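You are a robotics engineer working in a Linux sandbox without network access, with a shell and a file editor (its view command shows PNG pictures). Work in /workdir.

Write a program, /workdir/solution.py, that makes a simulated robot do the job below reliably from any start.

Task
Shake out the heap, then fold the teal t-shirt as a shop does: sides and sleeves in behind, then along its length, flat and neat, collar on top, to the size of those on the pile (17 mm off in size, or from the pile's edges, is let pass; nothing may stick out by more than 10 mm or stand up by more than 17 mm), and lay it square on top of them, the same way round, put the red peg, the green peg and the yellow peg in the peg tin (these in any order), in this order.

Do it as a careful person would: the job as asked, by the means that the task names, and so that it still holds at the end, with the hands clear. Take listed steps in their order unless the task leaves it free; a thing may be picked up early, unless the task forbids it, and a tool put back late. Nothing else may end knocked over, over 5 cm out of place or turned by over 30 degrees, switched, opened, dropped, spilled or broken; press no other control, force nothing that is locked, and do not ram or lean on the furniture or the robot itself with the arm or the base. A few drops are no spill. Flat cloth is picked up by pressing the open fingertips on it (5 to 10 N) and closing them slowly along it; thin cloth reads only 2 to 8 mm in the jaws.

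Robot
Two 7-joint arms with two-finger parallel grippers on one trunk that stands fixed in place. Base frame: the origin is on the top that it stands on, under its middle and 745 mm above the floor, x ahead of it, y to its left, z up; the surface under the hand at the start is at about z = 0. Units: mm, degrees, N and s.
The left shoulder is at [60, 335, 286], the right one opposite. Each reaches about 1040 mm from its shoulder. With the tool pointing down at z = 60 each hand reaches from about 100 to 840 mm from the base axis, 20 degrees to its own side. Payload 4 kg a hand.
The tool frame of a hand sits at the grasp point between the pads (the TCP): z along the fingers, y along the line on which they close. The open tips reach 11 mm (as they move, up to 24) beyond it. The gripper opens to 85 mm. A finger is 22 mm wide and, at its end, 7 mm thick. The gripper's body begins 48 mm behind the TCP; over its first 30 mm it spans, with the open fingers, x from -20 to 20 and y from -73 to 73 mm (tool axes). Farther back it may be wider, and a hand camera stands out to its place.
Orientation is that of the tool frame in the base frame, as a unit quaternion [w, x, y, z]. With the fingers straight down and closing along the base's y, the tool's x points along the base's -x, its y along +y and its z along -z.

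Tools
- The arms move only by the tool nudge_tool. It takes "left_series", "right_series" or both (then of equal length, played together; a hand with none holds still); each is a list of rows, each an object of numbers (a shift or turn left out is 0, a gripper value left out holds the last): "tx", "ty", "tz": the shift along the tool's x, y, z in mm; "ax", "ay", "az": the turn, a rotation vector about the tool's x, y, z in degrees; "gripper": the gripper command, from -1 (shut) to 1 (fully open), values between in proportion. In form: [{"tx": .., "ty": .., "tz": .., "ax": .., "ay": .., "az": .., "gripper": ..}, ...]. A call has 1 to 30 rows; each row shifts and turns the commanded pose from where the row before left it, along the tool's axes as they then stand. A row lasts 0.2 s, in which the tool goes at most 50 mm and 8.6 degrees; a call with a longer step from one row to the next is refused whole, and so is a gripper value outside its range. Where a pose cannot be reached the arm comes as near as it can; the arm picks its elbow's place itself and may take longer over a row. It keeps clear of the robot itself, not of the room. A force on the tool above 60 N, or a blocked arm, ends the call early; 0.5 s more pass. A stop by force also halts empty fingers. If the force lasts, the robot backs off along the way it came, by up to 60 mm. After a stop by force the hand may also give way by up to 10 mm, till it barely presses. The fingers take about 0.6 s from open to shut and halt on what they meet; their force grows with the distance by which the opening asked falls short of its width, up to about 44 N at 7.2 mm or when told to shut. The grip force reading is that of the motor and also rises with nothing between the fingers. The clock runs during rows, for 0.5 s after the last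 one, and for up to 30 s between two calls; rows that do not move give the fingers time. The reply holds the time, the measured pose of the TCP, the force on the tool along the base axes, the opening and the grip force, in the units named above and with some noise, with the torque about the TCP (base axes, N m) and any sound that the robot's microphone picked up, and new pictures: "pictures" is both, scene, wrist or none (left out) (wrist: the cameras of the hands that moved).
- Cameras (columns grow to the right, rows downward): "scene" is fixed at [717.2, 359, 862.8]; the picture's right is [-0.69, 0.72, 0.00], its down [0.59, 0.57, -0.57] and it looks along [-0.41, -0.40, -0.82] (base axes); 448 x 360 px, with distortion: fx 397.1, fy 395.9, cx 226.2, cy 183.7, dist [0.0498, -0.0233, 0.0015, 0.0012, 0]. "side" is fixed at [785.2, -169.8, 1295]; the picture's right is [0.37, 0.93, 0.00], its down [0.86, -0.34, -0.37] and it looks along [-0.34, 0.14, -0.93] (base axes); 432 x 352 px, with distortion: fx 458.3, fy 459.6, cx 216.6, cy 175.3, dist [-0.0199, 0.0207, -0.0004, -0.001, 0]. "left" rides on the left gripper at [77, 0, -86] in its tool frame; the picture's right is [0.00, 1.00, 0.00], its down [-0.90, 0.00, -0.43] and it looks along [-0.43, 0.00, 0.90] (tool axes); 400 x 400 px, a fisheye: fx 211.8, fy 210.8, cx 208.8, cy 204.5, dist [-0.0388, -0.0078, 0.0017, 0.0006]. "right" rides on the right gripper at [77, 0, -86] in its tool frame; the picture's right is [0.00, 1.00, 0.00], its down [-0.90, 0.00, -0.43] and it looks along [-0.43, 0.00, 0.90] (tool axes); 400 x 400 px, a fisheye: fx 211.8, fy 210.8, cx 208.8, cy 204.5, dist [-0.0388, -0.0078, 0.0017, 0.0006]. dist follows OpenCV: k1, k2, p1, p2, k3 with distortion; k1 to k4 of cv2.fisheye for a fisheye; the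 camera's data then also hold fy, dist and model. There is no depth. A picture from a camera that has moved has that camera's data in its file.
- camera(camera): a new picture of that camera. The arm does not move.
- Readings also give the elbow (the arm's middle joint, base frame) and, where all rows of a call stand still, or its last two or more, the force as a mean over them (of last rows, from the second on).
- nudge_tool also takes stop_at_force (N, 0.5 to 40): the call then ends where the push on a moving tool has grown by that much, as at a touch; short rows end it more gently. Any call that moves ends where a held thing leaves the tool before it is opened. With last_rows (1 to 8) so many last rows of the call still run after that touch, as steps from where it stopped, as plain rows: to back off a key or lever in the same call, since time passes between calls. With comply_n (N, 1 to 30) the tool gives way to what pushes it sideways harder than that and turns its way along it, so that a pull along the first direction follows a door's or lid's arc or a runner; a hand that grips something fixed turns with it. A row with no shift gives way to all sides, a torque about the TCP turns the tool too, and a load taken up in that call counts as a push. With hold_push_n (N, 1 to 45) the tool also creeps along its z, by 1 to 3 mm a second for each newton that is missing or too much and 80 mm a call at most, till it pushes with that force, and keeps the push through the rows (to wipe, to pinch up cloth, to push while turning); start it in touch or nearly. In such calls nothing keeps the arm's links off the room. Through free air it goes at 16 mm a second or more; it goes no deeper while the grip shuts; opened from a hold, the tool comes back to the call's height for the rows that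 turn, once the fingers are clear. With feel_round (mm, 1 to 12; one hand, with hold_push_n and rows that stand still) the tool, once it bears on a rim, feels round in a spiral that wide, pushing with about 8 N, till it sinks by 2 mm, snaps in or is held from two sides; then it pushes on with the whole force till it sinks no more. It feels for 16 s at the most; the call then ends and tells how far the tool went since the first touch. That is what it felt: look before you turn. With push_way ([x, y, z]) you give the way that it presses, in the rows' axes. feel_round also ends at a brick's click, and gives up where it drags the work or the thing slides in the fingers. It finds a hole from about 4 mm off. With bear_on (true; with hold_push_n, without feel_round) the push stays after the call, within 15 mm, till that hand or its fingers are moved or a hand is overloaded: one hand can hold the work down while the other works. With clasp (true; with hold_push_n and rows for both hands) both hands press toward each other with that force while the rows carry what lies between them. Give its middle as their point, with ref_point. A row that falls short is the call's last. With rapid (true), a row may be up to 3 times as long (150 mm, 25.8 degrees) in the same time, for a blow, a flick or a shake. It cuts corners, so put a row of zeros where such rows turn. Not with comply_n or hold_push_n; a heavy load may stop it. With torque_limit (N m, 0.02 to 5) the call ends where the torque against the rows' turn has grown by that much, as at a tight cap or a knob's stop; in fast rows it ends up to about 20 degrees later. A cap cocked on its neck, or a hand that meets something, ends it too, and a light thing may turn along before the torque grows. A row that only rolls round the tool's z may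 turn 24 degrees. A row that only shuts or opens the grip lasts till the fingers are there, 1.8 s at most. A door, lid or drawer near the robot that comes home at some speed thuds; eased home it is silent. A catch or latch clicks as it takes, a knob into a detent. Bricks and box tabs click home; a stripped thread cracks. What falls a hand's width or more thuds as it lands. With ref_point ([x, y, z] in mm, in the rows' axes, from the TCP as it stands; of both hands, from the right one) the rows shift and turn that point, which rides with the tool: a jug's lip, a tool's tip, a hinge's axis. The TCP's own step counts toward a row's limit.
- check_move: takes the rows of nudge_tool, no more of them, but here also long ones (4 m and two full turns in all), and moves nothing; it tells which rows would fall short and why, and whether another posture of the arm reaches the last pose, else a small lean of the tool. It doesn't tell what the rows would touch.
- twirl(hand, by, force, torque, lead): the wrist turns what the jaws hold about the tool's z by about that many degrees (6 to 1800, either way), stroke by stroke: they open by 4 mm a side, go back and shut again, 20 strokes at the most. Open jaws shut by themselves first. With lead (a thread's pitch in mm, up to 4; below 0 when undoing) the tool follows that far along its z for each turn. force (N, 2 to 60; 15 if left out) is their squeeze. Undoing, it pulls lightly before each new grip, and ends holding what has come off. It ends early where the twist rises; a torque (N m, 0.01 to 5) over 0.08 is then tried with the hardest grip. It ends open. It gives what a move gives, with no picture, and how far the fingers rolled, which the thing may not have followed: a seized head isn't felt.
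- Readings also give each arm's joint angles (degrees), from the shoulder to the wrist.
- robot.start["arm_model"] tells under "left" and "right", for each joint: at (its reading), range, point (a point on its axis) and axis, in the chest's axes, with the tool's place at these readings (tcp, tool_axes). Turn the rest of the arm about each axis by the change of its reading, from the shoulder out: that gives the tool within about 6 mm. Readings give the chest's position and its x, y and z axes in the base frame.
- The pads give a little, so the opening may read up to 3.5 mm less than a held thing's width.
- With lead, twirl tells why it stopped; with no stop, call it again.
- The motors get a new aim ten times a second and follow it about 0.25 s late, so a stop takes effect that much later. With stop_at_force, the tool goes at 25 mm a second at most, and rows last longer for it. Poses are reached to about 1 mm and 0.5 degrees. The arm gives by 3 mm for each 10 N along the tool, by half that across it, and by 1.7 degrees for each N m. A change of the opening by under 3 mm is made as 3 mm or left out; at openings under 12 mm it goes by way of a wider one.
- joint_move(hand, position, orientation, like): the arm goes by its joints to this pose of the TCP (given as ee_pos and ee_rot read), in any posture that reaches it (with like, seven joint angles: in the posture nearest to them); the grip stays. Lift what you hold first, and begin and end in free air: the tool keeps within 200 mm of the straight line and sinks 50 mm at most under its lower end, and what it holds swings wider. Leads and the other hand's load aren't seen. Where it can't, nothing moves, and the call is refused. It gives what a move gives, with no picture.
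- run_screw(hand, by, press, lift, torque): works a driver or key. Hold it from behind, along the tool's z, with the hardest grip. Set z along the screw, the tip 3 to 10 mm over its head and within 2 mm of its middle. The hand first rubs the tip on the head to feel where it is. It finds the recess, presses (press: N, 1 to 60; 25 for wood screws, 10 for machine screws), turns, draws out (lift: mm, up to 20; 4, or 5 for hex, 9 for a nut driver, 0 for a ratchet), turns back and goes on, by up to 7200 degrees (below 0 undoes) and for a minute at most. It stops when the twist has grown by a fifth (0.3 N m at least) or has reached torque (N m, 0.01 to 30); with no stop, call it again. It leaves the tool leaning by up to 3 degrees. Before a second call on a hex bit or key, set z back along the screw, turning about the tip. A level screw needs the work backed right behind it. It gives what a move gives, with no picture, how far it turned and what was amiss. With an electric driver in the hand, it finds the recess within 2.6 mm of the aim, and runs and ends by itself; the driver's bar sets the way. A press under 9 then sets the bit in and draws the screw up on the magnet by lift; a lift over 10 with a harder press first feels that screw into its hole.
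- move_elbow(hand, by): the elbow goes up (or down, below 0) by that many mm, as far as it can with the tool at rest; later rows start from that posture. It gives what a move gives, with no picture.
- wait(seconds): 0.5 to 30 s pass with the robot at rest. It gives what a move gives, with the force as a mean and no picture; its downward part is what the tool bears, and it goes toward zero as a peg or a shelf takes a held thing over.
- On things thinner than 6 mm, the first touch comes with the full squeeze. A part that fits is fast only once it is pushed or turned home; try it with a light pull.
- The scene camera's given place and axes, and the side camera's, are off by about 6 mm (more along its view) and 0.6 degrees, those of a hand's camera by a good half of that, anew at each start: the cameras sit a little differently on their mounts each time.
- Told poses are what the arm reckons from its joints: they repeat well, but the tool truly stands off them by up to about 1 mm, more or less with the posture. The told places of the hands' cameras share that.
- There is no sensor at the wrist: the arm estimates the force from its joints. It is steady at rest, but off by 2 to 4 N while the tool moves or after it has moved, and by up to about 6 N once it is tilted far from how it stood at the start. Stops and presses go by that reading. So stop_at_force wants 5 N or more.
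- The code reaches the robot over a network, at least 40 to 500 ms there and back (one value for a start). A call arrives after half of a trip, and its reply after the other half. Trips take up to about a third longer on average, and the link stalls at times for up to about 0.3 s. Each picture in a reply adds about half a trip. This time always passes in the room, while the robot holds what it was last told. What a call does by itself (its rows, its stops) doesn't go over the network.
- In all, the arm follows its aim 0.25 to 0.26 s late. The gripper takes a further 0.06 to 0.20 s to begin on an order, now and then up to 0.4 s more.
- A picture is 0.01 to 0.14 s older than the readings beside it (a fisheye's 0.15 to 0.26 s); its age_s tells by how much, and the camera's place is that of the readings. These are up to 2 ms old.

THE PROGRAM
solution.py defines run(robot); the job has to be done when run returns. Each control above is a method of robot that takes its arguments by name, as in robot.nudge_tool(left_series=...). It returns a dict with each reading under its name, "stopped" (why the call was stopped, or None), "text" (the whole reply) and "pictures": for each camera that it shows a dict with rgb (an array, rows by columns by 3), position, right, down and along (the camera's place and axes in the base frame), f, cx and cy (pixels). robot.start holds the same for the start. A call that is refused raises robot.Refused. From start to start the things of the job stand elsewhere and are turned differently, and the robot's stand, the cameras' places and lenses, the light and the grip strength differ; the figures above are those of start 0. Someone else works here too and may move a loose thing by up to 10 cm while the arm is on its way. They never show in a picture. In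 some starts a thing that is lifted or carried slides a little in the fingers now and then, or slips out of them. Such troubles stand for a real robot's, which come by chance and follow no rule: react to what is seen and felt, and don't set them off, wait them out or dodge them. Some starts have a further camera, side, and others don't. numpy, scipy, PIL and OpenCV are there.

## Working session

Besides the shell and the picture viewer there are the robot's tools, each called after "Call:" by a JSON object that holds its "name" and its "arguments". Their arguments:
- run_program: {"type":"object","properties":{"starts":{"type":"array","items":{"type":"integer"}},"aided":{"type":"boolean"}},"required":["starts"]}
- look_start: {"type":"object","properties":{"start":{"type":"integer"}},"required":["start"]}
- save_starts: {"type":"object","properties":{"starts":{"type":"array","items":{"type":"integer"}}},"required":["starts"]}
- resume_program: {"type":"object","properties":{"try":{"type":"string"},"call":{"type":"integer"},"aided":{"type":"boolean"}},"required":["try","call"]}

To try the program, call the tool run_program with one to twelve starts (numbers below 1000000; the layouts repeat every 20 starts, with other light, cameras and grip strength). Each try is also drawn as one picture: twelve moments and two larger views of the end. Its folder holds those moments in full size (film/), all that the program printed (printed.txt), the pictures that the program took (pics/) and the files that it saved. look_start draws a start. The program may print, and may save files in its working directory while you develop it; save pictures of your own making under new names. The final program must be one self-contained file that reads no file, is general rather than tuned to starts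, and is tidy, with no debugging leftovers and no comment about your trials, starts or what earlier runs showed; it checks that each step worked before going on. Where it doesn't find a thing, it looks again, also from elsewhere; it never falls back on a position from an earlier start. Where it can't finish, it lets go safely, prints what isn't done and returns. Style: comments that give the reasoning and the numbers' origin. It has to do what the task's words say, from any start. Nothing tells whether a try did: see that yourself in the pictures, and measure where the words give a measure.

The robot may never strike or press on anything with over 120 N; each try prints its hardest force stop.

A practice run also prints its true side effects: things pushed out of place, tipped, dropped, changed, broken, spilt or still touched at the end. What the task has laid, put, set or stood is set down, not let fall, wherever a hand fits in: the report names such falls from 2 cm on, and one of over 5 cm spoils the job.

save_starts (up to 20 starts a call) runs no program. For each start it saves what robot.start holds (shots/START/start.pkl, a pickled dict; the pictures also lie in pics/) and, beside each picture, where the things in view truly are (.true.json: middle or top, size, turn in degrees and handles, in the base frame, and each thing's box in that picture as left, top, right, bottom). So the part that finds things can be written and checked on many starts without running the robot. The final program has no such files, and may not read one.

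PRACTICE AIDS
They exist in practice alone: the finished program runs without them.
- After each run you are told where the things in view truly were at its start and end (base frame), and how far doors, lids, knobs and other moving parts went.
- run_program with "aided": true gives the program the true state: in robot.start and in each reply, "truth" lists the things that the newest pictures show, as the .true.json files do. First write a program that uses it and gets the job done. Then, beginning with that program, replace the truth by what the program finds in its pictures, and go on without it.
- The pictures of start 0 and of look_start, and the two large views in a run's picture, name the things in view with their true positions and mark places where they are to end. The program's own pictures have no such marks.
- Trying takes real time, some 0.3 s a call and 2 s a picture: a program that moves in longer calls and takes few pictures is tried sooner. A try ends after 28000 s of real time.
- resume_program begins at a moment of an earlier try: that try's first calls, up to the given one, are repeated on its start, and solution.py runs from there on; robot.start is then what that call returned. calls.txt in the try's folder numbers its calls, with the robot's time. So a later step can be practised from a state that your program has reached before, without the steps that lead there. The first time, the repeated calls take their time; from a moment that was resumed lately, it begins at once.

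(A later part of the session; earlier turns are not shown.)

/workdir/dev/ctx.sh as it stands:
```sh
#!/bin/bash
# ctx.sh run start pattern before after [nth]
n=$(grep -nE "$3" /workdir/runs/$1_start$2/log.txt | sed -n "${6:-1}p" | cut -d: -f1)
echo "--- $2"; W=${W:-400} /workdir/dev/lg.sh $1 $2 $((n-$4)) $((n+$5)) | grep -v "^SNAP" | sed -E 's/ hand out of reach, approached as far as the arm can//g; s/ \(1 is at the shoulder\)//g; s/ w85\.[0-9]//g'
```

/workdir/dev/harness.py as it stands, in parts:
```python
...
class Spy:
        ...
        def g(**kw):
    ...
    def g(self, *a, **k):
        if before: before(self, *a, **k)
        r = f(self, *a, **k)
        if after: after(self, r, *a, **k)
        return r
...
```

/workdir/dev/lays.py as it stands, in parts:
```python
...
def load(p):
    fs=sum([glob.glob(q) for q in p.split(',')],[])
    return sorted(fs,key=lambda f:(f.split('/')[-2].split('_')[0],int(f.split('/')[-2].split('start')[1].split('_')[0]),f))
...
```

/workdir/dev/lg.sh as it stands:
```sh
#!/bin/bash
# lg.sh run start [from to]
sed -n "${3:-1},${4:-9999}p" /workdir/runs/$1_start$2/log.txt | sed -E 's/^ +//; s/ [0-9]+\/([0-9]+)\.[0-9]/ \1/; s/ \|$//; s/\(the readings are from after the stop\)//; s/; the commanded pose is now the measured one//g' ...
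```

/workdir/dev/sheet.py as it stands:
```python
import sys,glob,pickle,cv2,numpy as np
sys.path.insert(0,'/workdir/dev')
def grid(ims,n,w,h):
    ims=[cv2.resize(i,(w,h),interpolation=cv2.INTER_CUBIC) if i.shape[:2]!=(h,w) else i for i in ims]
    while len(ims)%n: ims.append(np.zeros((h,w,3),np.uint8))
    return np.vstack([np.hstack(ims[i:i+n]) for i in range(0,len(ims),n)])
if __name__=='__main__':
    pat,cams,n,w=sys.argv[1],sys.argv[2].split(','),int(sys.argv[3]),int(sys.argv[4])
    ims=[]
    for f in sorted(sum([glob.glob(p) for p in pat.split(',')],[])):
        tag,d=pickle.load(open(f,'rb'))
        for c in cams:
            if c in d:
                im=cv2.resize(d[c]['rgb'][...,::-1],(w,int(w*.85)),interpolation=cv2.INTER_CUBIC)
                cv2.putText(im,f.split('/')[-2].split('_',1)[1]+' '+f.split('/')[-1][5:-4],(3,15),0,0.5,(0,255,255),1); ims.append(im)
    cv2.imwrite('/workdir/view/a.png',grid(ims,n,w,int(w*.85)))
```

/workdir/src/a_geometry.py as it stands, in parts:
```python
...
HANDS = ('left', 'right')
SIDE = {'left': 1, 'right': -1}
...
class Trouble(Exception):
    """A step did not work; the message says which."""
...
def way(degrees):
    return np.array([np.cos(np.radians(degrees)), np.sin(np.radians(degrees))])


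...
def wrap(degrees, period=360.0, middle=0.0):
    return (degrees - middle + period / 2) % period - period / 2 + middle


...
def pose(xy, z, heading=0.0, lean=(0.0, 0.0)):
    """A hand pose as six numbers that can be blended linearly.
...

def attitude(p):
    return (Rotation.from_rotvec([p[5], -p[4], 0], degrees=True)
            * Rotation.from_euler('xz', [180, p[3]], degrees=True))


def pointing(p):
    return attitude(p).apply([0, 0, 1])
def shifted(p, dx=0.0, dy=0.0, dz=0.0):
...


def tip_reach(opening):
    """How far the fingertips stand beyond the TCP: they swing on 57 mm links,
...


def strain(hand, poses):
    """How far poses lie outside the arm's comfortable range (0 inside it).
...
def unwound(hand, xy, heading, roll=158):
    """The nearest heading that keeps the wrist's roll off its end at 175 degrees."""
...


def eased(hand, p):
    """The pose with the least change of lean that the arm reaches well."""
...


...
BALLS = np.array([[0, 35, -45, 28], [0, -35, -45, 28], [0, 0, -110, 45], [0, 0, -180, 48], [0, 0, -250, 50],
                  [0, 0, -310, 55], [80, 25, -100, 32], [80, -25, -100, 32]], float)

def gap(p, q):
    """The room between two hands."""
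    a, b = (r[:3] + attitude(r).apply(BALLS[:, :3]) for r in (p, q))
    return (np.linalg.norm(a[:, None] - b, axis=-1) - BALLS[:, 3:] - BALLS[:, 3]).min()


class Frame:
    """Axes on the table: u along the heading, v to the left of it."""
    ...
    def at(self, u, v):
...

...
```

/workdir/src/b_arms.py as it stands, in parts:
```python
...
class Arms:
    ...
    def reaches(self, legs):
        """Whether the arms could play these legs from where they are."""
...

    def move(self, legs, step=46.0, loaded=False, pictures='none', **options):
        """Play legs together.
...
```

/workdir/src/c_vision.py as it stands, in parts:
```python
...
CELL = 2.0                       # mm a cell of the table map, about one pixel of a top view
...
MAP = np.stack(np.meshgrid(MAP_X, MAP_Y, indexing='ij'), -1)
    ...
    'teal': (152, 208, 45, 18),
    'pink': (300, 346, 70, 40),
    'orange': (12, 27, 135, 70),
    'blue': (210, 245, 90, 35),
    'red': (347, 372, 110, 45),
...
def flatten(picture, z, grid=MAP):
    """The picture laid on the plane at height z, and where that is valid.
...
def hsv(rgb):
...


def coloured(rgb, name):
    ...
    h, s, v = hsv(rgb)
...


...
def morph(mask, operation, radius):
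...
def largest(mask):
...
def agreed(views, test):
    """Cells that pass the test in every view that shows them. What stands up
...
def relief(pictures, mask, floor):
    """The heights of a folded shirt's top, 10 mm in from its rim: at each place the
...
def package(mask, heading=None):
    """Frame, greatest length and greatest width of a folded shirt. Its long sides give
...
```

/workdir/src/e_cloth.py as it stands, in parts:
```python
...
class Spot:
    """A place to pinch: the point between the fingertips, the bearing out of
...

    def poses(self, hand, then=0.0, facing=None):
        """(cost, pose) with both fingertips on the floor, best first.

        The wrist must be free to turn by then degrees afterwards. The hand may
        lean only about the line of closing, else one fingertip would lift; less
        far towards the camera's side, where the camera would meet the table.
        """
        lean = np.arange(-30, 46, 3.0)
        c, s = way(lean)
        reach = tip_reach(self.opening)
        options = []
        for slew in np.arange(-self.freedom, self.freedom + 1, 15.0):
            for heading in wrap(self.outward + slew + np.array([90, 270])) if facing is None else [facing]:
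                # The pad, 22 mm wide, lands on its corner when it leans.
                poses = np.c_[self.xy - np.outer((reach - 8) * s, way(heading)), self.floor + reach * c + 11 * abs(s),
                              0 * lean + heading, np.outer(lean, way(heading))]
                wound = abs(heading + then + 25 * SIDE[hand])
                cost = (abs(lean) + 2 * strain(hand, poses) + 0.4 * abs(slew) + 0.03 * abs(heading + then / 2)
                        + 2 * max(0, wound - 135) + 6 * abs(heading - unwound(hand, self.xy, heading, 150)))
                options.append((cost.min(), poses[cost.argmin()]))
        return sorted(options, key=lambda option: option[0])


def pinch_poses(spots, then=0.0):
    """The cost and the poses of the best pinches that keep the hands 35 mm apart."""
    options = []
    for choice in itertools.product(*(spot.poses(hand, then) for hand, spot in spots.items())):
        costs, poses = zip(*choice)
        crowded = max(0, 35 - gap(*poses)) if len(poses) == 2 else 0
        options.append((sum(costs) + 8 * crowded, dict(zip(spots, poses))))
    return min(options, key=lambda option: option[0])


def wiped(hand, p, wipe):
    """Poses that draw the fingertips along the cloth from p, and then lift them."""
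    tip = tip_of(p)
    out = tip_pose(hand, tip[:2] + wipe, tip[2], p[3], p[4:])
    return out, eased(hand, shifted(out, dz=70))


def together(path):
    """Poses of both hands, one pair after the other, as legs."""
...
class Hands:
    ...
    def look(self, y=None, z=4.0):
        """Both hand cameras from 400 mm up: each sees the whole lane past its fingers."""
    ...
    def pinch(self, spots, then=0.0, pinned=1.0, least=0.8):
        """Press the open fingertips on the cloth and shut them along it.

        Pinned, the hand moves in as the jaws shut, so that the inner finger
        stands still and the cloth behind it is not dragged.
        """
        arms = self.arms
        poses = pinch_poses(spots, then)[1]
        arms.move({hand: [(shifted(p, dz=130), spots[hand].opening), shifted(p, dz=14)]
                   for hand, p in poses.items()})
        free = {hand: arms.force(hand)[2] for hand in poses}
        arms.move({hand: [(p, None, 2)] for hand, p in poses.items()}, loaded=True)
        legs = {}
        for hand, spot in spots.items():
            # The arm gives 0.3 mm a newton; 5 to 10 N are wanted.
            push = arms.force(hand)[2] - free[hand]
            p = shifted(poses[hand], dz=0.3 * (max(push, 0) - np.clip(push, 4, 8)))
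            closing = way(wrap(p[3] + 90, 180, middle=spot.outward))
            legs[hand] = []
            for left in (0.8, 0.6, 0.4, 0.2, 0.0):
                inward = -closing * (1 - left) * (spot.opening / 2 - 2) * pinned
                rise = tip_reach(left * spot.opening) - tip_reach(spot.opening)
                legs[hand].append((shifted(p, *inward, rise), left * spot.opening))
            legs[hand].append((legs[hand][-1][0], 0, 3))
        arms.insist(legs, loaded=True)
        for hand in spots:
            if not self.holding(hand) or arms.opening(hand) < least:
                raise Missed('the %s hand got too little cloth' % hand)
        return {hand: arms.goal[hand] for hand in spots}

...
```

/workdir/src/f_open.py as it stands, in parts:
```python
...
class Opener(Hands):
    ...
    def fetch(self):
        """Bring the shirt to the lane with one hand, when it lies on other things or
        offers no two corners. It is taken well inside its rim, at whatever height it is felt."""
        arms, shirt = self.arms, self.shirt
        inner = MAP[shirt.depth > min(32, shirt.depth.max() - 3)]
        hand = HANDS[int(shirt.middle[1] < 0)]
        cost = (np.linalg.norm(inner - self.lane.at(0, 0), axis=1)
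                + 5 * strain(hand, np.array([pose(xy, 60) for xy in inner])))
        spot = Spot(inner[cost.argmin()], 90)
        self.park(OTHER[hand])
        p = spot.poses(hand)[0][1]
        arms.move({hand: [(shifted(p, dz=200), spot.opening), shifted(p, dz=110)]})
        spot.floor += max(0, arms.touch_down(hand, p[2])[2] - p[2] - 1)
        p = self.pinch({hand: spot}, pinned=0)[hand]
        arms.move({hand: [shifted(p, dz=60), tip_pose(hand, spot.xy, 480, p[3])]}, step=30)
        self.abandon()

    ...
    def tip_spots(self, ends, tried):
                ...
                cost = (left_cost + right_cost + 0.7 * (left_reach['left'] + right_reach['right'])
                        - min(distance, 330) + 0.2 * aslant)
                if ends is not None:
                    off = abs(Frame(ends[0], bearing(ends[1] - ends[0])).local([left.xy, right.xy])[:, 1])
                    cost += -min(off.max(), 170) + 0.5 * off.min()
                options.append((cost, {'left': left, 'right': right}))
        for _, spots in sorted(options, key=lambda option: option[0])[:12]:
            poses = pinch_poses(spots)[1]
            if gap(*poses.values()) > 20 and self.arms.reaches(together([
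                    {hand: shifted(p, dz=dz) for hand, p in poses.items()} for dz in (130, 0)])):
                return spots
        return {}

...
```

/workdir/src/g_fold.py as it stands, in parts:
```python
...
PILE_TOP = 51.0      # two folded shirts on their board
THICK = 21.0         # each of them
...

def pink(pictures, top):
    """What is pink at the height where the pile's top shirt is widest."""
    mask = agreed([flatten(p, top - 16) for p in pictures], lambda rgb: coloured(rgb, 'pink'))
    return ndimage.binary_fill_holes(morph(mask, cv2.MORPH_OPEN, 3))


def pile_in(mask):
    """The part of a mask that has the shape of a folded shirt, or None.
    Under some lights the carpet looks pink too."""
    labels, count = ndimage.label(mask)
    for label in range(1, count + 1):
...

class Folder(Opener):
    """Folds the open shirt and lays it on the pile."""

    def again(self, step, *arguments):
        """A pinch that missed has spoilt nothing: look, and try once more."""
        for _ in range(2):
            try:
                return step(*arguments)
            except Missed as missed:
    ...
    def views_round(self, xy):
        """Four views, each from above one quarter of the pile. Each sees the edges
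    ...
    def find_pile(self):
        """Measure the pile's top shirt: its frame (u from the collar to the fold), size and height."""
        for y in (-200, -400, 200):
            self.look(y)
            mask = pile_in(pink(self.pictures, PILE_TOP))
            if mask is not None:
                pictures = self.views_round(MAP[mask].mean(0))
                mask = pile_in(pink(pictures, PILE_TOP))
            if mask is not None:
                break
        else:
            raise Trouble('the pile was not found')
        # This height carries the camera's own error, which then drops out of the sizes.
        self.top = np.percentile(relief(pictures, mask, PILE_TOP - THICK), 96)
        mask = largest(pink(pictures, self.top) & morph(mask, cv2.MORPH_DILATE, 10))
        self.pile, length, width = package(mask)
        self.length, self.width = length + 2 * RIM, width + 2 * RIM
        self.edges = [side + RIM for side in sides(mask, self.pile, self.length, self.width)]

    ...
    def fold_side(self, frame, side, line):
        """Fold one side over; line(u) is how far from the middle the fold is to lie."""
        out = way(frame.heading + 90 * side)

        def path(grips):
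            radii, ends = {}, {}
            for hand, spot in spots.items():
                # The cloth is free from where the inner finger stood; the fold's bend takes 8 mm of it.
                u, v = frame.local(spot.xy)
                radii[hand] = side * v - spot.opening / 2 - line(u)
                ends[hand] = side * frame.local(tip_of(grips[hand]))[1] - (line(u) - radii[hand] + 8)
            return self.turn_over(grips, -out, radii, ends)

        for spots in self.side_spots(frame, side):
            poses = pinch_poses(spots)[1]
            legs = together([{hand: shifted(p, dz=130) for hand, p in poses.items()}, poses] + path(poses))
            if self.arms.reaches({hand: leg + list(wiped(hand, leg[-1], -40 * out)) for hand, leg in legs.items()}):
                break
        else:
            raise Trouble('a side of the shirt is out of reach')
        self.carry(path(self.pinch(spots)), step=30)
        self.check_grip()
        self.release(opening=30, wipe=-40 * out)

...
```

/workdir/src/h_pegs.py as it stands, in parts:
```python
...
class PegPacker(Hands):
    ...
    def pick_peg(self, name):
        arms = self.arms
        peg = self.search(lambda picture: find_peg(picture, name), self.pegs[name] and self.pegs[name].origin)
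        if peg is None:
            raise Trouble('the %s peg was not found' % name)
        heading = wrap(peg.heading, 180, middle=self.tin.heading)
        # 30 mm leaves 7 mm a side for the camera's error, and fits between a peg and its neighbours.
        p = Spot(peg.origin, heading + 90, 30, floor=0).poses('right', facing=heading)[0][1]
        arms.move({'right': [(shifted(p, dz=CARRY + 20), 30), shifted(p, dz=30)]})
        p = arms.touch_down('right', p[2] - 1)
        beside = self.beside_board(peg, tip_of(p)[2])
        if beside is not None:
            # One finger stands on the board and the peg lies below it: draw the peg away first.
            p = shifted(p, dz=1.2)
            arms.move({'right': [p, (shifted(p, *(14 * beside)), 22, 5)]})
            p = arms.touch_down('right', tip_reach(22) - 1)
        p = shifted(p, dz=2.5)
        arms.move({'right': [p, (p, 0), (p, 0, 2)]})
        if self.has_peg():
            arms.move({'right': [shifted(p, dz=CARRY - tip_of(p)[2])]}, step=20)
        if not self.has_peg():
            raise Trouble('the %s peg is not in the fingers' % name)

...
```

```bash
cd /workdir && for s in 40 41 44 45 47 48 49 50 51 52 56 58; do echo "-- $s"; grep -hE "^DRY|^PILE|UNTANGLE|^heads" runs/011_start$s/log.txt | cut -c1-220 | sed 's/array//g' | tr '\n' ';'; echo; done; tail -40 runs/011_start49/log.txt | cut -c1-420
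```

```text
-- 40
PILE [ 300.6 -105.4] -16.9 227.2 186.3 48.0 ('err', ([ 6. , -0.6]), 1.1);DRY hem-40 x180 cost89 heads [-93, 87] ok;DRY hem-10 x210 cost113 heads [-93, 87] ok;DRY hem20 x240 cost125 heads [-93, -93] ok;heads [([87.,  0.,  0.]), ([-93.,  -0.,  -0.])];DRY transfer -1 ok;heads [([73.,  0.,  0.]), ([-107.,   -0.,   -0.])];DRY transfer 1 ok;
-- 41
PILE [ 353.5 -298.6] -6.0 227.1 186.3 52.0 ('err', ([2.5, 0.7]), 1.0);DRY hem-40 x236 cost86 heads [102, -78] ok;DRY hem-10 x265 cost56 heads [102, -78] ok;DRY hem20 x295 cost29 heads [102, -78] ok;heads [([102.,  -0.,   0.]), ([-78.,   0.,  -0.])];DRY transfer -1 ok;heads [([84.,  0.,  0.]), ([-96.,  -0.,  -0.])];DRY transfer 1 a move fell short;UNTANGLE;
-- 44
PILE [ 331.3 -309.5] -16.2 227.6 187.1 49.0 ('err', ([ 0.7, -1.3]), 0.8);DRY hem-40 x225 cost29 heads [90, -90] ok;DRY hem-10 x255 cost29 heads [90, -90] ok;DRY hem20 x285 cost29 heads [90, -90] ok;heads [([90.,  0.,  0.]), ([-90.,   0.,  -0.])];DRY transfer -1 ok;heads [([74., -2., -6.]), ([-106.,   -0.,   -0.])];DRY transfer 1 ok;
-- 45
PILE [ 358.3 -420. ] 17.9 225.9 185.8 54.0 ('err', ([ 0.2, -0.1]), 0.9);DRY hem-40 x230 cost29 heads [90, -90] ok;DRY hem-10 x260 cost29 heads [90, -90] ok;DRY hem20 x290 cost29 heads [90, -90] ok;heads [([90.,  0.,  0.]), ([-90.,   0.,  -0.])];DRY transfer -1 ok;heads [([ 78.,  -3., -15.]), ([-72.,   0.,  -0.])];DRY transfer 1 ok;
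-- 47
PILE [ 342.6 -105. ] 4.4 226.6 184.9 46.0 ('err', ([ 0.6, -1. ]), 0.4);DRY hem-40 x225 cost862 heads [93, 93] left hand would fall short: row 2, 3, 4, 5 (row 2: the arm would meet the other arm; short by 138.0 mm and 45.0 degrees; another posture of the arm reaches the last pose) | right ha;DRY hem-10 x255 cost938 heads [-87, 93] left hand would fall short: row 2, 3, 4 (row 2: the arm would meet the other arm; short by 110.0 mm and 34.0 degrees; another posture of the arm reaches the last pose) | right hand;DRY hem20 x285 cost835 heads [-87, 93] left hand would fall short: row 2 (row 2: the arm would meet the other arm; short by 36.0 mm and 11.0 degrees; another posture of the arm reaches the last pose) | right hand would f;heads [([93., -0.,  0.]), ([-87.,   0.,  -0.])];DRY transfer -1 ok;heads [([94., -0.,  0.]), ([-86.,   0.,  -0.])];DRY transfer 1 ok;
-- 48
PILE [ 331.4 -353.1] -0.8 226.5 185.1 51.0 ('err', ([ 3.4, -1.1]), 0.2);DRY hem-40 x185 cost349 heads [90, -90] ok;DRY hem-10 x215 cost183 heads [90, -90] ok;DRY hem20 x245 cost29 heads [90, -90] ok;heads [([90.,  0.,  0.]), ([-90.,   0.,  -0.])];DRY transfer -1 ok;heads [([90., -0., -6.]), ([-90.,  -0.,  -0.])];DRY transfer 1 ok;
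-- 49
UNTANGLE;
-- 50
PILE [ 350.8 -449. ] 22.7 226.5 186.2 50.0 ('err', ([2.8, 2.1]), 0.7);DRY hem-40 x225 cost40 heads [90, -90] ok;DRY hem-10 x255 cost29 heads [90, -90] ok;DRY hem20 x285 cost29 heads [90, -90] ok;heads [([90.,  0.,  0.]), ([-90.,   0.,  -0.])];DRY transfer -1 ok;heads [([ 83.,  -2., -15.]), ([-67.,   0.,  -0.])];DRY transfer 1 ok;
-- 51
PILE [ 335.5 -350.7] 29.5 225.8 186.5 49.0 ('err', ([1.9, 0.5]), 0.5);DRY hem-40 x225 cost37 heads [93, -87] ok;DRY hem-10 x255 cost29 heads [93, -87] ok;DRY hem20 x285 cost29 heads [93, -87] ok;heads [([78.,  0.,  0.]), ([-87.,   0.,  -0.])];DRY transfer -1 ok;heads [([90.,  0.,  0.]), ([-60.,   0.,  -0.])];DRY transfer 1 ok;
-- 52
PILE [ 336.5 -476.6] 30.3 225.6 186.4 48.0 ('err', ([ 1.5, -0.4]), 1.3);DRY hem-40 x230 cost36 heads [90, -90] ok;DRY hem-10 x260 cost29 heads [90, -90] ok;DRY hem20 x290 cost29 heads [90, -90] ok;heads [([75.,  0.,  0.]), ([-90.,   0.,  -0.])];DRY transfer -1 ok;heads [([ 90.,   0., -15.]), ([-60.,   0.,  -0.])];DRY transfer 1 ok;
-- 56
PILE [ 332.7 -239.1] 0.8 227.9 185.7 45.0 ('err', ([-0.3, -0.1]), 0.8);DRY hem-40 x205 cost359 heads [87, -93] ok;DRY hem-10 x235 cost56 heads [87, -93] ok;DRY hem20 x265 cost32 heads [87, -93] ok;heads [([87.,  0.,  0.]), ([-93.,  -0.,  -0.])];DRY transfer -1 ok;heads [([91., -0.,  0.]), ([-89.,   0.,  -0.])];DRY transfer 1 ok;
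-- 58
PILE [ 297.9 -417.2] 9.3 227.8 185.8 45.0 ('err', ([-1.3, -1. ]), 1.3);DRY hem-40 x180 cost352 heads [90, -90] ok;DRY hem-10 x210 cost186 heads [90, -90] ok;DRY hem20 x240 cost29 heads [90, -90] ok;heads [([90.,  0.,  0.]), ([-90.,   0.,  -0.])];DRY transfer -1 ok;heads [([84., -1., -9.]), ([-81.,   0.,  -0.])];DRY transfer 1 ok;
   #11 94/54.6 untangle n2 L[402,440,409] w85.0 f[2,0,-1] j[15,93,20] e704 R[266,631,236] w85.0 f[-2,2,1] j[-2,41,-65] e364
   #12 97/56.1 untangle n2 L[402,440,409] w85.0 f[2,-1,-1] j[15,93,20] e704 R[265,630,325] w85.0 f[-2,2,1] j[-21,14,-42] e453
   #13 99/57.8 repose n0 L[400,441,320] w85.0 f[1,1,-1] j[22,76,22] e703 R[266,630,326] w85.0 f[-2,1,2] j[-21,14,-42] e452
   #14 110/64.3 repose n0 L[400,441,320] w85.0 f[1,1,-1] j[22,76,22] e703 R[399,-440,321] w85.0 f[0,-2,0] j[23,76,22] e703
   #15 123/71.0 view_from_above n28 L[400,441,320] w85.0 f[1,1,-1] j[22,76,22] e703 R[263,633,232] w85.0 f[-2,2,1] j[6,41,-66] e356 |right hand out of reach, approached as far as the arm can: row 26 (row 26: joint 4 at its end (1 is at the shoulder); short by 29.0 mm and 1.0 degrees)
Traceback (most recent call last):
  File "solution.py", line 241, in travel
    self.move(legs(), pictures=pictures)
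    ~~~~~~~~~^^^^^^^^^^^^^^^^^^^^^^^^^^^
  File "solution.py", line 312, in move
    raise Trouble('a move %s' % (stopped or 'fell short'))
<run_path>.Trouble: a move fell short

During handling of the above exception, another exception occurred:

Traceback (most recent call last):
  File "solution.py", line 1756, in run
    try: main(SPY)
         ~~~~^^^^^
  File "solution.py", line 1763, in main
    J = Job(robot); J.survey(); J.find_pile(); J.look()
                                ~~~~~~~~~~~^^
  File "solution.py", line 1717, in g
    r = f(self, *a, **k)
  File "solution.py", line 1248, in find_pile
    pictures = self.views_round(MAP[mask].mean(0))
  File "solution.py", line 1717, in g
    r = f(self, *a, **k)
  File "solution.py", line 1240, in views_round
    return [self.view_from_above(xy + offset, 230) for offset in ((65, 60), (-45, 60), (-45, -60), (65, -60))]
            ~~~~~~~~~~~~~~~~~~~~^^^^^^^^^^^^^^^^^^
  File "solution.py", line 827, in view_from_above
    self.arms.travel({'right': eased('right', pose(xy - [70, 0], z))}, 'wrist')
    ~~~~~~~~~~~~~~~~^^^^^^^^^^^^^^^^^^^^^^^^^^^^^^^^^^^^^^^^^^^^^^^^^^^^^^^^^^^
  File "solution.py", line 244, in travel
    self.move(legs(), pictures=pictures)
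    ~~~~~~~~~^^^^^^^^^^^^^^^^^^^^^^^^^^^
  File "solution.py", line 312, in move
    raise Trouble('a move %s' % (stopped or 'fell short'))
<run_path>.Trouble: a move fell short
```

```bash
cd /workdir && dev/ctx.sh 011 41 "DRY transfer 1" 5 0; dev/ctx.sh 011 41 "DRY transfer -1" 5 6;  ls runs/011_start49; cat > /tmp/t5.py <<'E'
import sys
sys.path[:0]=['/workdir/dev']
from lays import *
f=load('/workdir/runs/011_start49/snap*side.pkl')[0]
d=pickle.load(open(f,'rb')); ps=d['pictures']
m=pink(ps,51)
ims=[cv2.resize(p['rgb'][...,::-1],(760,760)) for p in ps]
a=np.hstack([flatten(p,35)[0][...,::-1] for p in ps]); b=np.hstack([np.dstack([m*255]*3).astype(np.uint8)]*2)
cv2.imwrite('/workdir/view/a.png',np.vstack([np.hstack(ims),a,b]))
E
python3 /tmp/t5.py
```

```text
--- 41
#23 92 view_from_above n6 L[399,440,321] w84.9 f[-2,1,-1] j[-10,76,17] e703 R[349,-359,229] f[0,0,-1] j[31,58,8] e706
== transfer
package [ 353.6 -298.6] -6.0 231.0 185.0
heads [array([84.,  0.,  0.]), array([-96.,  -0.,  -0.])]
#24 97 pinch n18 L[459,-232,233] w39.9 f[0,0,1] j[20,110,-138] e436 R[445,-379,234] w40.5 f[-1,1,-1] j[47,64,-72] e684 |left: row 15 (row 15: joint 4 at its end; short by 7.0 mm and 1.0 degrees)
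DRY transfer 1 a move fell short
--- 41
heads [array([102.,  -0.,   0.]), array([-78.,   0.,  -0.])]
#15 64 pinch n17 L[502,126,134] w40.8 f[-1,0,0] j[10,53,-120] e634 R[531,-11,133] w40.5 f[0,-1,0] j[19,64,-101] e584
#16 70 <lambda> n26 L[237,-214,319] w40.8 f[0,1,0] j[-2,97,-148] e601 R[221,-358,318] w40.5 f[1,1,-1] j[30,92,-84] e705
#17 75 <lambda> n15 L[448,-234,109] w40.8 f[0,0,-1] j[5,70,-134] e505 R[433,-380,109] w40.5 f[0,0,0] j[30,44,-57] e657
#18 78 release n9 L[488,-239,180] w40.8 f[0,0,0] j[4,81,-132] e499 R[472,-384,180] w40.5 f[1,0,-1] j[33,58,-65] e666
DRY transfer -1 ok
#19 82 park n17 L[399,440,321] w84.9 f[-1,0,0] j[-10,76,17] e703 R[472,-384,180] w40.5 f[1,0,-1] j[33,58,-65] e666
#20 86 view_from_above n16 L[399,440,321] w84.9 f[-1,1,0] j[-10,76,17] e703 R[347,-239,230] f[1,0,-1] j[10,58,-16] e705
#21 88 view_from_above n6 L[399,440,321] w84.9 f[-2,1,-1] j[-10,76,17] e703 R[239,-238,229] f[0,1,0] j[4,59,-28] e700
#22 90 view_from_above n6 L[399,440,321] w84.9 f[-2,1,-1] j[-10,76,17] e703 R[238,-358,230] f[0,2,-1] j[26,61,-3] e693
#23 92 view_from_above n6 L[399,440,321] w84.9 f[-2,1,-1] j[-10,76,17] e703 R[349,-359,229] f[0,0,-1] j[31,58,8] e706
== transfer
calls.txt
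film
film.png
log.txt
pics
printed.txt
snap_001_start.pkl
snap_002_start.pkl
snap_003_side.pkl
solution.py
```

View /workdir/view/a.png

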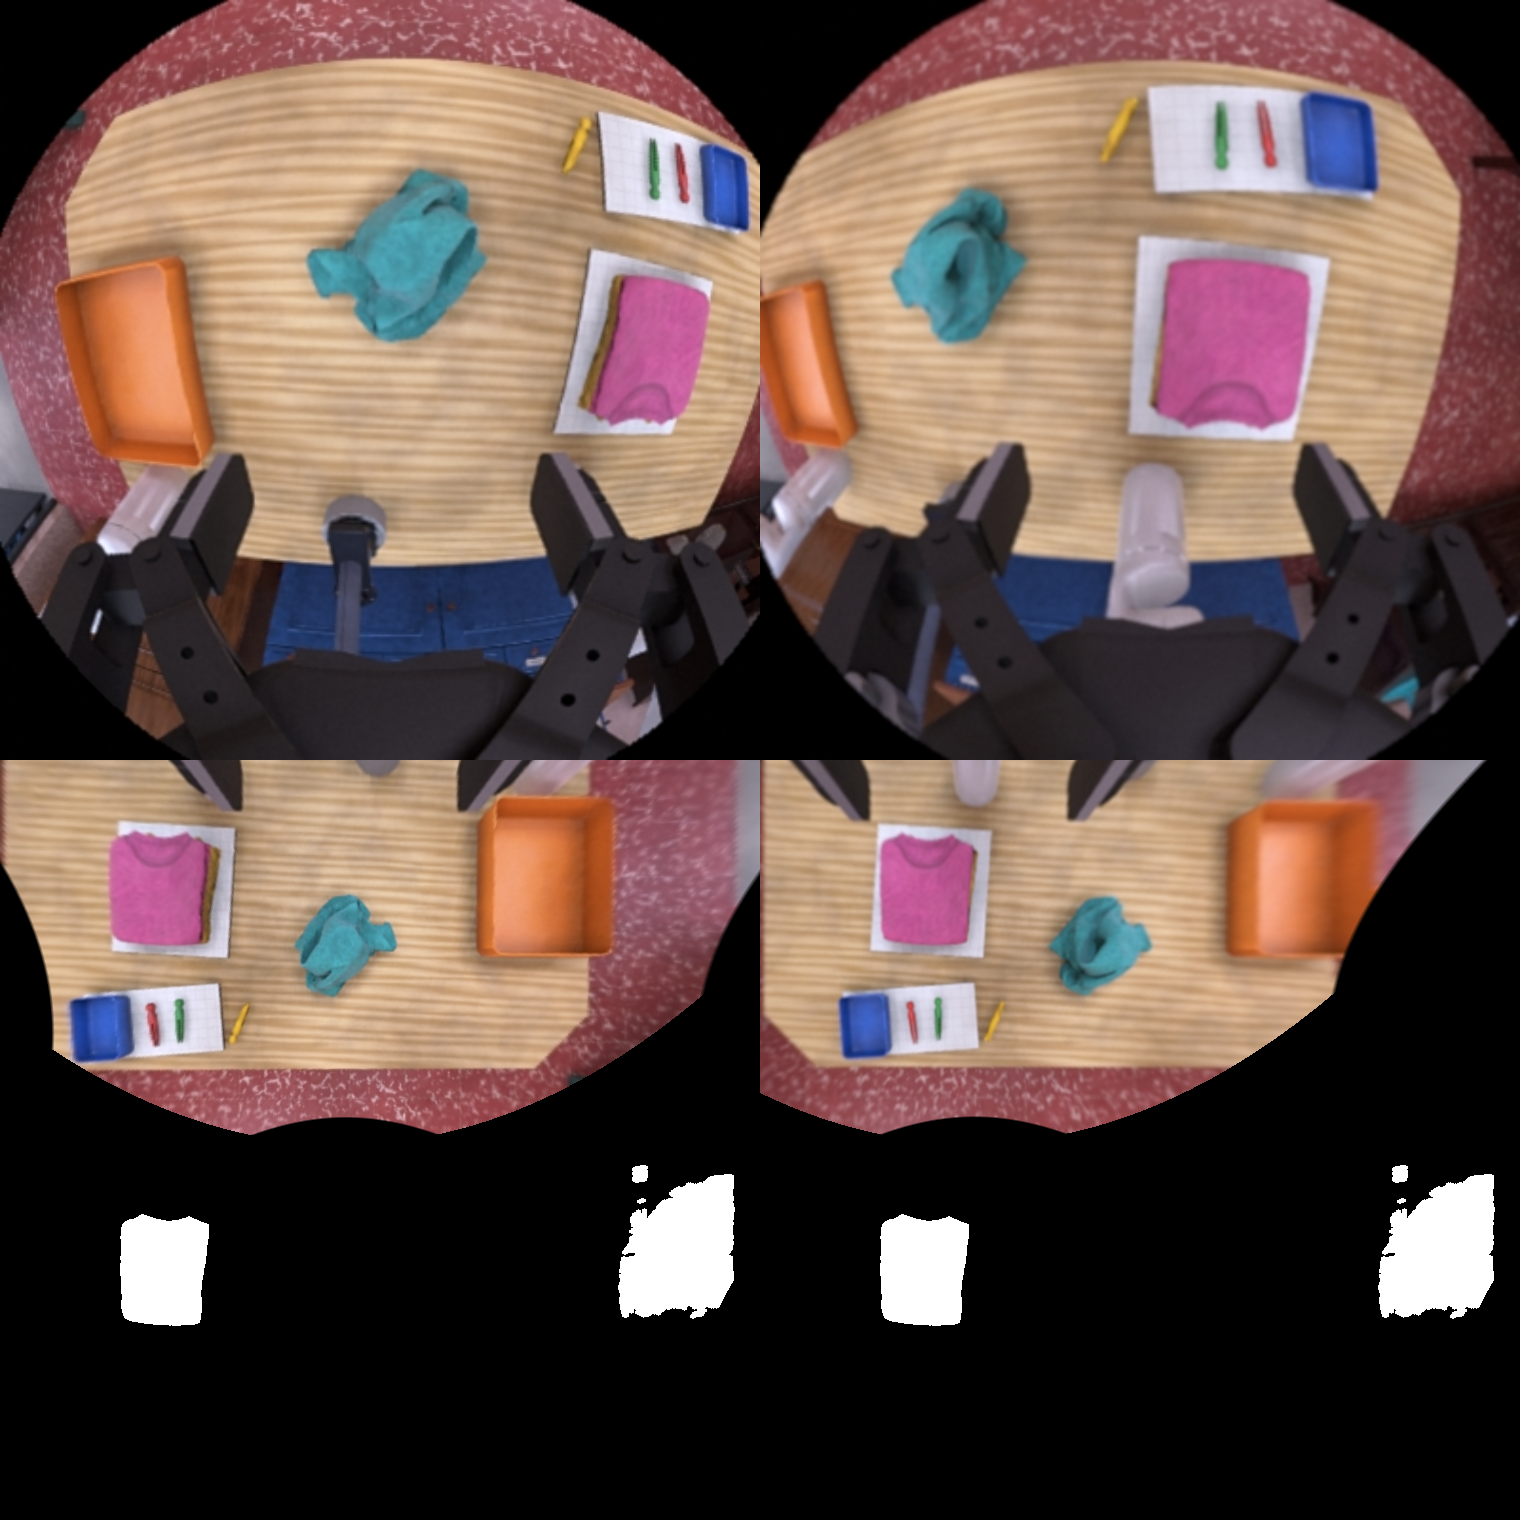

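```bash
cd /workdir && cat > /tmp/t6.py <<'E'
import sys
sys.path[:0]=['/workdir/dev']
from lays import *
for f in load('/workdir/runs/01*/snap_003_side.pkl,/workdir/runs/009*/snap_003_side.pkl,/workdir/runs/010_start30/snap*side.pkl'):
    d=pickle.load(open(f,'rb')); ps=d['pictures']; m=pink(ps,51); lab,n=ndimage.label(m); out=[]
    for l in range(1,n+1):
        c=lab==l
        if c.sum()*4>8000:
            out.append((MAP[c].mean(0).round().astype(int).tolist(),int(c.sum()*4),[[int(np.median(x[c&v])) for x in hsv(r)[:2]] for r,v in (flatten(p,35) for p in ps) if (c&v).any()]))
    print(f.split('/')[-2],out)
E
python3 /tmp/t6.py
```

```text
010_start20 [([302, -104], 35368, [[324, 137], [326, 136]])]
010_start27 [([346, -101], 35980, [[324, 142], [326, 139]])]
010_start28 [([333, -354], 35456, [[329, 143], [329, 144]])]
010_start30 [([288, 593], 34104, [[345, 100]]), ([351, -454], 37060, [[326, 136], [327, 141]])]
010_start30 [([288, 593], 34104, [[345, 100]]), ([351, -454], 37060, [[326, 136], [327, 141]])]
010_start30 [([301, 673], 25312, [[344, 100], [345, 100]]), ([350, -457], 37684, [[323, 129], [326, 138]])]
010_start30 [([306, 675], 22948, [[344, 102], [345, 100]]), ([351, -457], 37680, [[324, 130], [326, 137]])]
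010_start30 [([280, 593], 42252, [[344, 102]]), ([351, -454], 37084, [[327, 138], [329, 142]])]
010_start30 [([307, 662], 23684, [[344, 102], [345, 100]]), ([351, -458], 37388, [[323, 130], [324, 137]])]
010_start30 [([297, 661], 33016, [[344, 103], [344, 99]]), ([351, -457], 37844, [[323, 130], [324, 137]])]
010_start30 [([287, 596], 30260, [[345, 99]]), ([351, -455], 37160, [[329, 138], [329, 143]])]
010_start31 [([337, -353], 36384, [[326, 138], [327, 141]])]
010_start32 [([338, -480], 35188, [[324, 133], [326, 139]])]
010_start33 [([361, -363], 36128, [[329, 140], [329, 142]])]
010_start35 [([352, -376], 36296, [[326, 141], [327, 143]])]
010_start36 [([338, -241], 36048, [[322, 141], [324, 139]])]
010_start37 [([376, -247], 36732, [[327, 142], [329, 143]])]
010_start38 [([301, -418], 37080, [[327, 139], [327, 144]])]
010_start39 [([352, -291], 36112, [[326, 137], [329, 137]])]
011_start40 [([299, -104], 36512, [[326, 135], [326, 131]])]
011_start41 [([355, -302], 36632, [[327, 140], [329, 142]])]
011_start44 [([332, -311], 36540, [[327, 142], [327, 143]])]
011_start45 [([363, -422], 36464, [[329, 137], [329, 141]])]
011_start47 [([347, -103], 36360, [[326, 142], [326, 139]])]
011_start48 [([329, -356], 36312, [[329, 139], [329, 142]])]
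011_start49 [([262, 601], 51668, [[341, 97], [341, 93]]), ([299, -435], 35008, [[324, 134], [324, 138]])]
011_start50 [([353, -453], 36248, [[327, 134], [327, 140]])]
011_start51 [([337, -351], 36732, [[327, 139], [329, 142]])]
011_start52 [([338, -479], 36520, [[327, 133], [327, 141]])]
011_start56 [([335, -240], 36084, [[326, 142], [326, 144]])]
011_start58 [([303, -420], 36024, [[327, 134], [327, 138]])]
```

```bash
cd /workdir && python3 - <<'E'
def sub(path, a, b):
    s = open(path).read(); assert s.count(a) == 1, (path, a, s.count(a)); open(path, 'w').write(s.replace(a, b))
sub('src/c_vision.py', "    'pink': (300, 346, 70, 40),\n", "    'pink': (300, 346, 70, 40),\n    'magenta': (305, 335, 90, 40),\n")
s = open('src/g_fold.py').read()
a = s.index("def pink(pictures, top):"); b = s.index("class Folder(Opener):")
s = s[:a] + '''def pink(pictures, top):
    """The pile's top shirt, at the height where it is widest. Its shaded rim is
    as red as the carpet may look, so it is first found by its lit top."""
    views = [flatten(p, top - 16) for p in pictures]
    lit, whole = (agreed(views, lambda rgb: coloured(rgb, name)) for name in ('magenta', 'pink'))
    near = morph(largest(morph(lit, cv2.MORPH_OPEN, 3)), cv2.MORPH_DILATE, 30)
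    return ndimage.binary_fill_holes(largest(morph(whole & near, cv2.MORPH_OPEN, 3)))


''' + s[b:]
a = s.index("        for y in (-200, -400, 200):"); b = s.index("        self.pile, length, width = package(mask)")
s = s[:a] + '''        for y in (-200, -400, 200):
            self.look(y)
            mask = pink(self.pictures, PILE_TOP)
            if mask.sum() * CELL ** 2 > 20000:
                pictures = self.views_round(MAP[mask].mean(0))
                mask = pink(pictures, PILE_TOP)
                if mask.sum() * CELL ** 2 > 25000:
                    break
        else:
            raise Trouble('the pile was not found')
        # This height carries the camera's own error, which then drops out of the sizes.
        self.top = np.percentile(relief(pictures, mask, PILE_TOP - THICK), 96)
        mask = pink(pictures, self.top)
''' + s[b:]
open('src/g_fold.py', 'w').write(s)

# joint choice of leans
sub('src/a_geometry.py', '''def attitude(p):
    return (Rotation.from_rotvec([p[5], -p[4], 0], degrees=True)
            * Rotation.from_euler('xz', [180, p[3]], degrees=True))
''', '''def attitude(p):
    """The rotation of a pose, or of each in an array."""
    heading, x, y = p[..., 3:].T
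    return (Rotation.from_rotvec(np.stack([y, -x, 0 * x], -1), degrees=True)
            * Rotation.from_euler('xz', np.stack([0 * x + 180, heading], -1), degrees=True))
''')
sub('src/a_geometry.py', '''def gap(p, q):
    """The room between two hands."""
    a, b = (r[:3] + attitude(r).apply(BALLS[:, :3]) for r in (p, q))
    return (np.linalg.norm(a[:, None] - b, axis=-1) - BALLS[:, 3:] - BALLS[:, 3]).min()
''', '''def gaps(first, second):
    """The room between two hands, for each pair from two arrays of poses."""
    a, b = (poses[:, None, :3] + BALLS[:, :3] @ attitude(poses).inv().as_matrix() for poses in (first, second))
    distances = np.linalg.norm(a[:, None, :, None] - b[None, :, None], axis=-1)
    return (distances - BALLS[:, 3:] - BALLS[:, 3]).min((2, 3))
''')
s = open('src/e_cloth.py').read()
a = s.index("    def poses(self, hand"); b = s.index("def wiped(")
s = s[:a] + '''    def poses(self, hand, then=0.0, facing=None):
        """The costs and the poses that have both fingertips on the floor, best first.

        The wrist must be free to turn by then degrees afterwards. The hand may
        lean only about the line of closing, else one fingertip would lift; less
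        far towards the camera's side, where the camera would meet the table.
        """
        lean = np.arange(-30, 46, 3.0)
        c, s = way(lean)
        reach = tip_reach(self.opening)
        costs, poses = [], []
        for slew in np.arange(-self.freedom, self.freedom + 1, 15.0):
            for heading in wrap(self.outward + slew + np.array([90, 270])) if facing is None else [facing]:
                # The pad, 22 mm wide, lands on its corner when it leans.
                poses.append(np.c_[self.xy - np.outer((reach - 8) * s, way(heading)),
                                   self.floor + reach * c + 11 * abs(s), 0 * lean + heading, np.outer(lean, way(heading))])
                wound = abs(heading + then + 25 * SIDE[hand])
                costs.append(abs(lean) + 2 * strain(hand, poses[-1]) + 0.4 * abs(slew) + 0.03 * abs(heading + then / 2)
                             + 2 * max(0, wound - 135) + 6 * abs(heading - unwound(hand, self.xy, heading, 150)))
        costs, poses = np.concatenate(costs), np.concatenate(poses)
        best = np.argsort(costs)[:120]
        return costs[best], poses[best]


def pinch_poses(spots, then=0.0):
    """The cost and the poses of the best pinches that keep the hands 30 mm apart."""
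    costs, poses = zip(*(spot.poses(hand, then) for hand, spot in spots.items()))
    total = costs[0] if len(spots) == 1 else costs[0][:, None] + costs[1] + 8 * np.maximum(0, 30 - gaps(*poses))
    best = np.unravel_index(total.argmin(), total.shape)
    return total.min(), {hand: options[i] for hand, options, i in zip(spots, poses, best)}


def approach(poses):
    """The way down to pinches, from 130 mm above them."""
    return [{hand: eased(hand, shifted(p, dz=130)) for hand, p in poses.items()},
            {hand: shifted(p, dz=14) for hand, p in poses.items()}]


''' + s[b:]
open('src/e_cloth.py', 'w').write(s)
sub('src/e_cloth.py', '''        arms.move({hand: [(shifted(p, dz=130), spots[hand].opening), shifted(p, dz=14)]
                   for hand, p in poses.items()})
''', '''        arms.move({hand: [(p, spots[hand].opening) for p in leg] for hand, leg in together(approach(poses)).items()})
''')
sub('src/f_open.py', "p = spot.poses(hand)[0][1]", "p = spot.poses(hand)[1][0]")
sub('src/f_open.py', '''            if gap(*poses.values()) > 20 and self.arms.reaches(together([
                    {hand: shifted(p, dz=dz) for hand, p in poses.items()} for dz in (130, 0)])):
''', '''            if gaps(*(p[None] for p in poses.values())) > 20 and self.arms.reaches(together(approach(poses))):
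''')
sub('src/h_pegs.py', ".poses('right', facing=heading)[0][1]", ".poses('right', facing=heading)[1][0]")
sub('src/g_fold.py', "together([{hand: shifted(p, dz=130) for hand, p in poses.items()}, poses] + path(poses))", "together(approach(poses) + path(poses))")
E
cat > /tmp/t7.py <<'E'
import sys,time
sys.path[:0]=['/workdir/dev']
from lays import *
np.set_printoptions(precision=0,suppress=True,legacy='1.25')
p=pose([300,20],100,40,(10,-20)); print(gaps(p[None],shifted(p,dy=200)[None]), (p[:3]+attitude(p).apply(BALLS[:,:3]))[-1], (p[None,None,:3]+BALLS[:,:3]@attitude(p[None]).inv().as_matrix())[0,-1])
for o,h in (((220,231),0),((265,207),6),((220,-51),0),((265,-60),0),((245,66),-3),((215,-78),3)):
  L=Frame(o,h)
  for u in (-20,10,40):
    for fr in (0,45):
      t=time.time(); c,g=pinch_poses({k:Spot(L.at(u+9,SIDE[k]*71),h+180,freedom=fr) for k in HANDS})
      print(o,u,fr,round(c),[q[3:] for q in g.values()],[strain(k,q) for k,q in g.items()],gaps(*(q[None] for q in g.values())),round(time.time()-t,2))
E
python3 /tmp/t7.py
```

```text
[[33.]] [330. 122. 176.] [330. 122. 176.]
(220, 231) -20 0 103 [array([-90.,   0., -45.]), array([90.,  0.,  3.])] [array([25.]), array([0.])] [[32.]] 0.01
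(220, 231) -20 45 55 [array([ 45., -21., -21.]), array([90.,  0.,  3.])] [array([0.]), array([0.])] [[33.]] 0.07
(220, 231) 10 0 65 [array([-90.,   0., -45.]), array([90.,  0.,  3.])] [array([6.]), array([0.])] [[32.]] 0.01
(220, 231) 10 45 46 [array([ 60., -15., -26.]), array([90.,  0.,  0.])] [array([0.]), array([0.])] [[34.]] 0.04
(220, 231) 40 0 53 [array([-90.,   0., -42.]), array([90.,  0.,  6.])] [array([0.]), array([0.])] [[30.]] 0.01
(220, 231) 40 45 41 [array([ 75.,  -8., -29.]), array([90.,  0.,  0.])] [array([0.]), array([0.])] [[42.]] 0.04
(265, 207) -20 0 61 [array([96., -3., 24.]), array([-84.,  -3.,  27.])] [array([0.]), array([0.])] [[38.]] 0.01
(265, 207) -20 45 52 [array([ 51., -15., -19.]), array([-84.,   0.,  -0.])] [array([1.]), array([0.])] [[79.]] 0.04
(265, 207) 10 0 41 [array([96., -2., 18.]), array([-84.,  -2.,  18.])] [array([0.]), array([0.])] [[31.]] 0.01
(265, 207) 10 45 40 [array([ 51., -11., -14.]), array([-84.,   0.,  -0.])] [array([0.]), array([0.])] [[74.]] 0.04
(265, 207) 40 0 23 [array([96., -1.,  9.]), array([-84.,  -1.,   9.])] [array([0.]), array([0.])] [[32.]] 0.01
(265, 207) 40 45 23 [array([96., -1.,  9.]), array([-84.,  -1.,   9.])] [array([0.]), array([0.])] [[32.]] 0.04
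(220, -51) -20 0 40 [array([90., -0., -3.]), array([-90.,   0.,  -3.])] [array([0.]), array([0.])] [[32.]] 0.01
(220, -51) -20 45 17 [array([75., -1., -3.]), array([-90.,   0.,  -3.])] [array([0.]), array([0.])] [[31.]] 0.04
(220, -51) 10 0 8 [array([90.,  0.,  0.]), array([-90.,   0.,  -0.])] [array([0.]), array([0.])] [[32.]] 0.01
(220, -51) 10 45 8 [array([90.,  0.,  0.]), array([-90.,   0.,  -0.])] [array([0.]), array([0.])] [[32.]] 0.04
(220, -51) 40 0 5 [array([90.,  0.,  0.]), array([-90.,   0.,  -0.])] [array([0.]), array([0.])] [[32.]] 0.01
(220, -51) 40 45 5 [array([90.,  0.,  0.]), array([-90.,   0.,  -0.])] [array([0.]), array([0.])] [[32.]] 0.04
(265, -60) -20 0 5 [array([90.,  0.,  0.]), array([-90.,   0.,  -0.])] [array([0.]), array([0.])] [[32.]] 0.01
(265, -60) -20 45 5 [array([90.,  0.,  0.]), array([-90.,   0.,  -0.])] [array([0.]), array([0.])] [[32.]] 0.03
(265, -60) 10 0 5 [array([90.,  0.,  0.]), array([-90.,   0.,  -0.])] [array([0.]), array([0.])] [[32.]] 0.01
(265, -60) 10 45 5 [array([90.,  0.,  0.]), array([-90.,   0.,  -0.])] [array([0.]), array([0.])] [[32.]] 0.04
(265, -60) 40 0 5 [array([90.,  0.,  0.]), array([-90.,   0.,  -0.])] [array([0.]), array([0.])] [[32.]] 0.01
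(265, -60) 40 45 5 [array([90.,  0.,  0.]), array([-90.,   0.,  -0.])] [array([0.]), array([0.])] [[32.]] 0.04
(245, 66) -20 0 43 [array([87.,  0.,  0.]), array([87.,  1., 21.])] [array([5.]), array([3.])] [[35.]] 0.01
(245, 66) -20 45 17 [array([87.,  0.,  3.]), array([-78.,  -1.,   3.])] [array([0.]), array([0.])] [[31.]] 0.04
(245, 66) 10 0 15 [array([87.,  0.,  0.]), array([-93.,  -0.,  -0.])] [array([0.]), array([0.])] [[32.]] 0.01
(245, 66) 10 45 11 [array([87.,  0.,  0.]), array([-78.,   0.,  -0.])] [array([0.]), array([0.])] [[32.]] 0.04
(245, 66) 40 0 5 [array([87.,  0.,  0.]), array([-93.,  -0.,  -0.])] [array([0.]), array([0.])] [[32.]] 0.01
(245, 66) 40 45 5 [array([87.,  0.,  0.]), array([-93.,  -0.,  -0.])] [array([0.]), array([0.])] [[32.]] 0.04
(215, -78) -20 0 88 [array([93.,  0., -9.]), array([-87.,   0.,  -9.])] [array([0.]), array([0.])] [[32.]] 0.01
(215, -78) -20 45 29 [array([78., -2., -9.]), array([-87.,   0.,  -9.])] [array([0.]), array([0.])] [[31.]] 0.04
(215, -78) 10 0 40 [array([-87.,   1., -21.]), array([-87.,   0.,  -3.])] [array([0.]), array([1.])] [[29.]] 0.01
(215, -78) 10 45 19 [array([78., -1., -3.]), array([-87.,   0.,  -3.])] [array([0.]), array([1.])] [[31.]] 0.04
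(215, -78) 40 0 20 [array([93., -0.,  0.]), array([-87.,   0.,  -0.])] [array([0.]), array([0.])] [[32.]] 0.01
(215, -78) 40 45 11 [array([78.,  0.,  0.]), array([-87.,   0.,  -0.])] [array([0.]), array([0.])] [[32.]] 0.04
```

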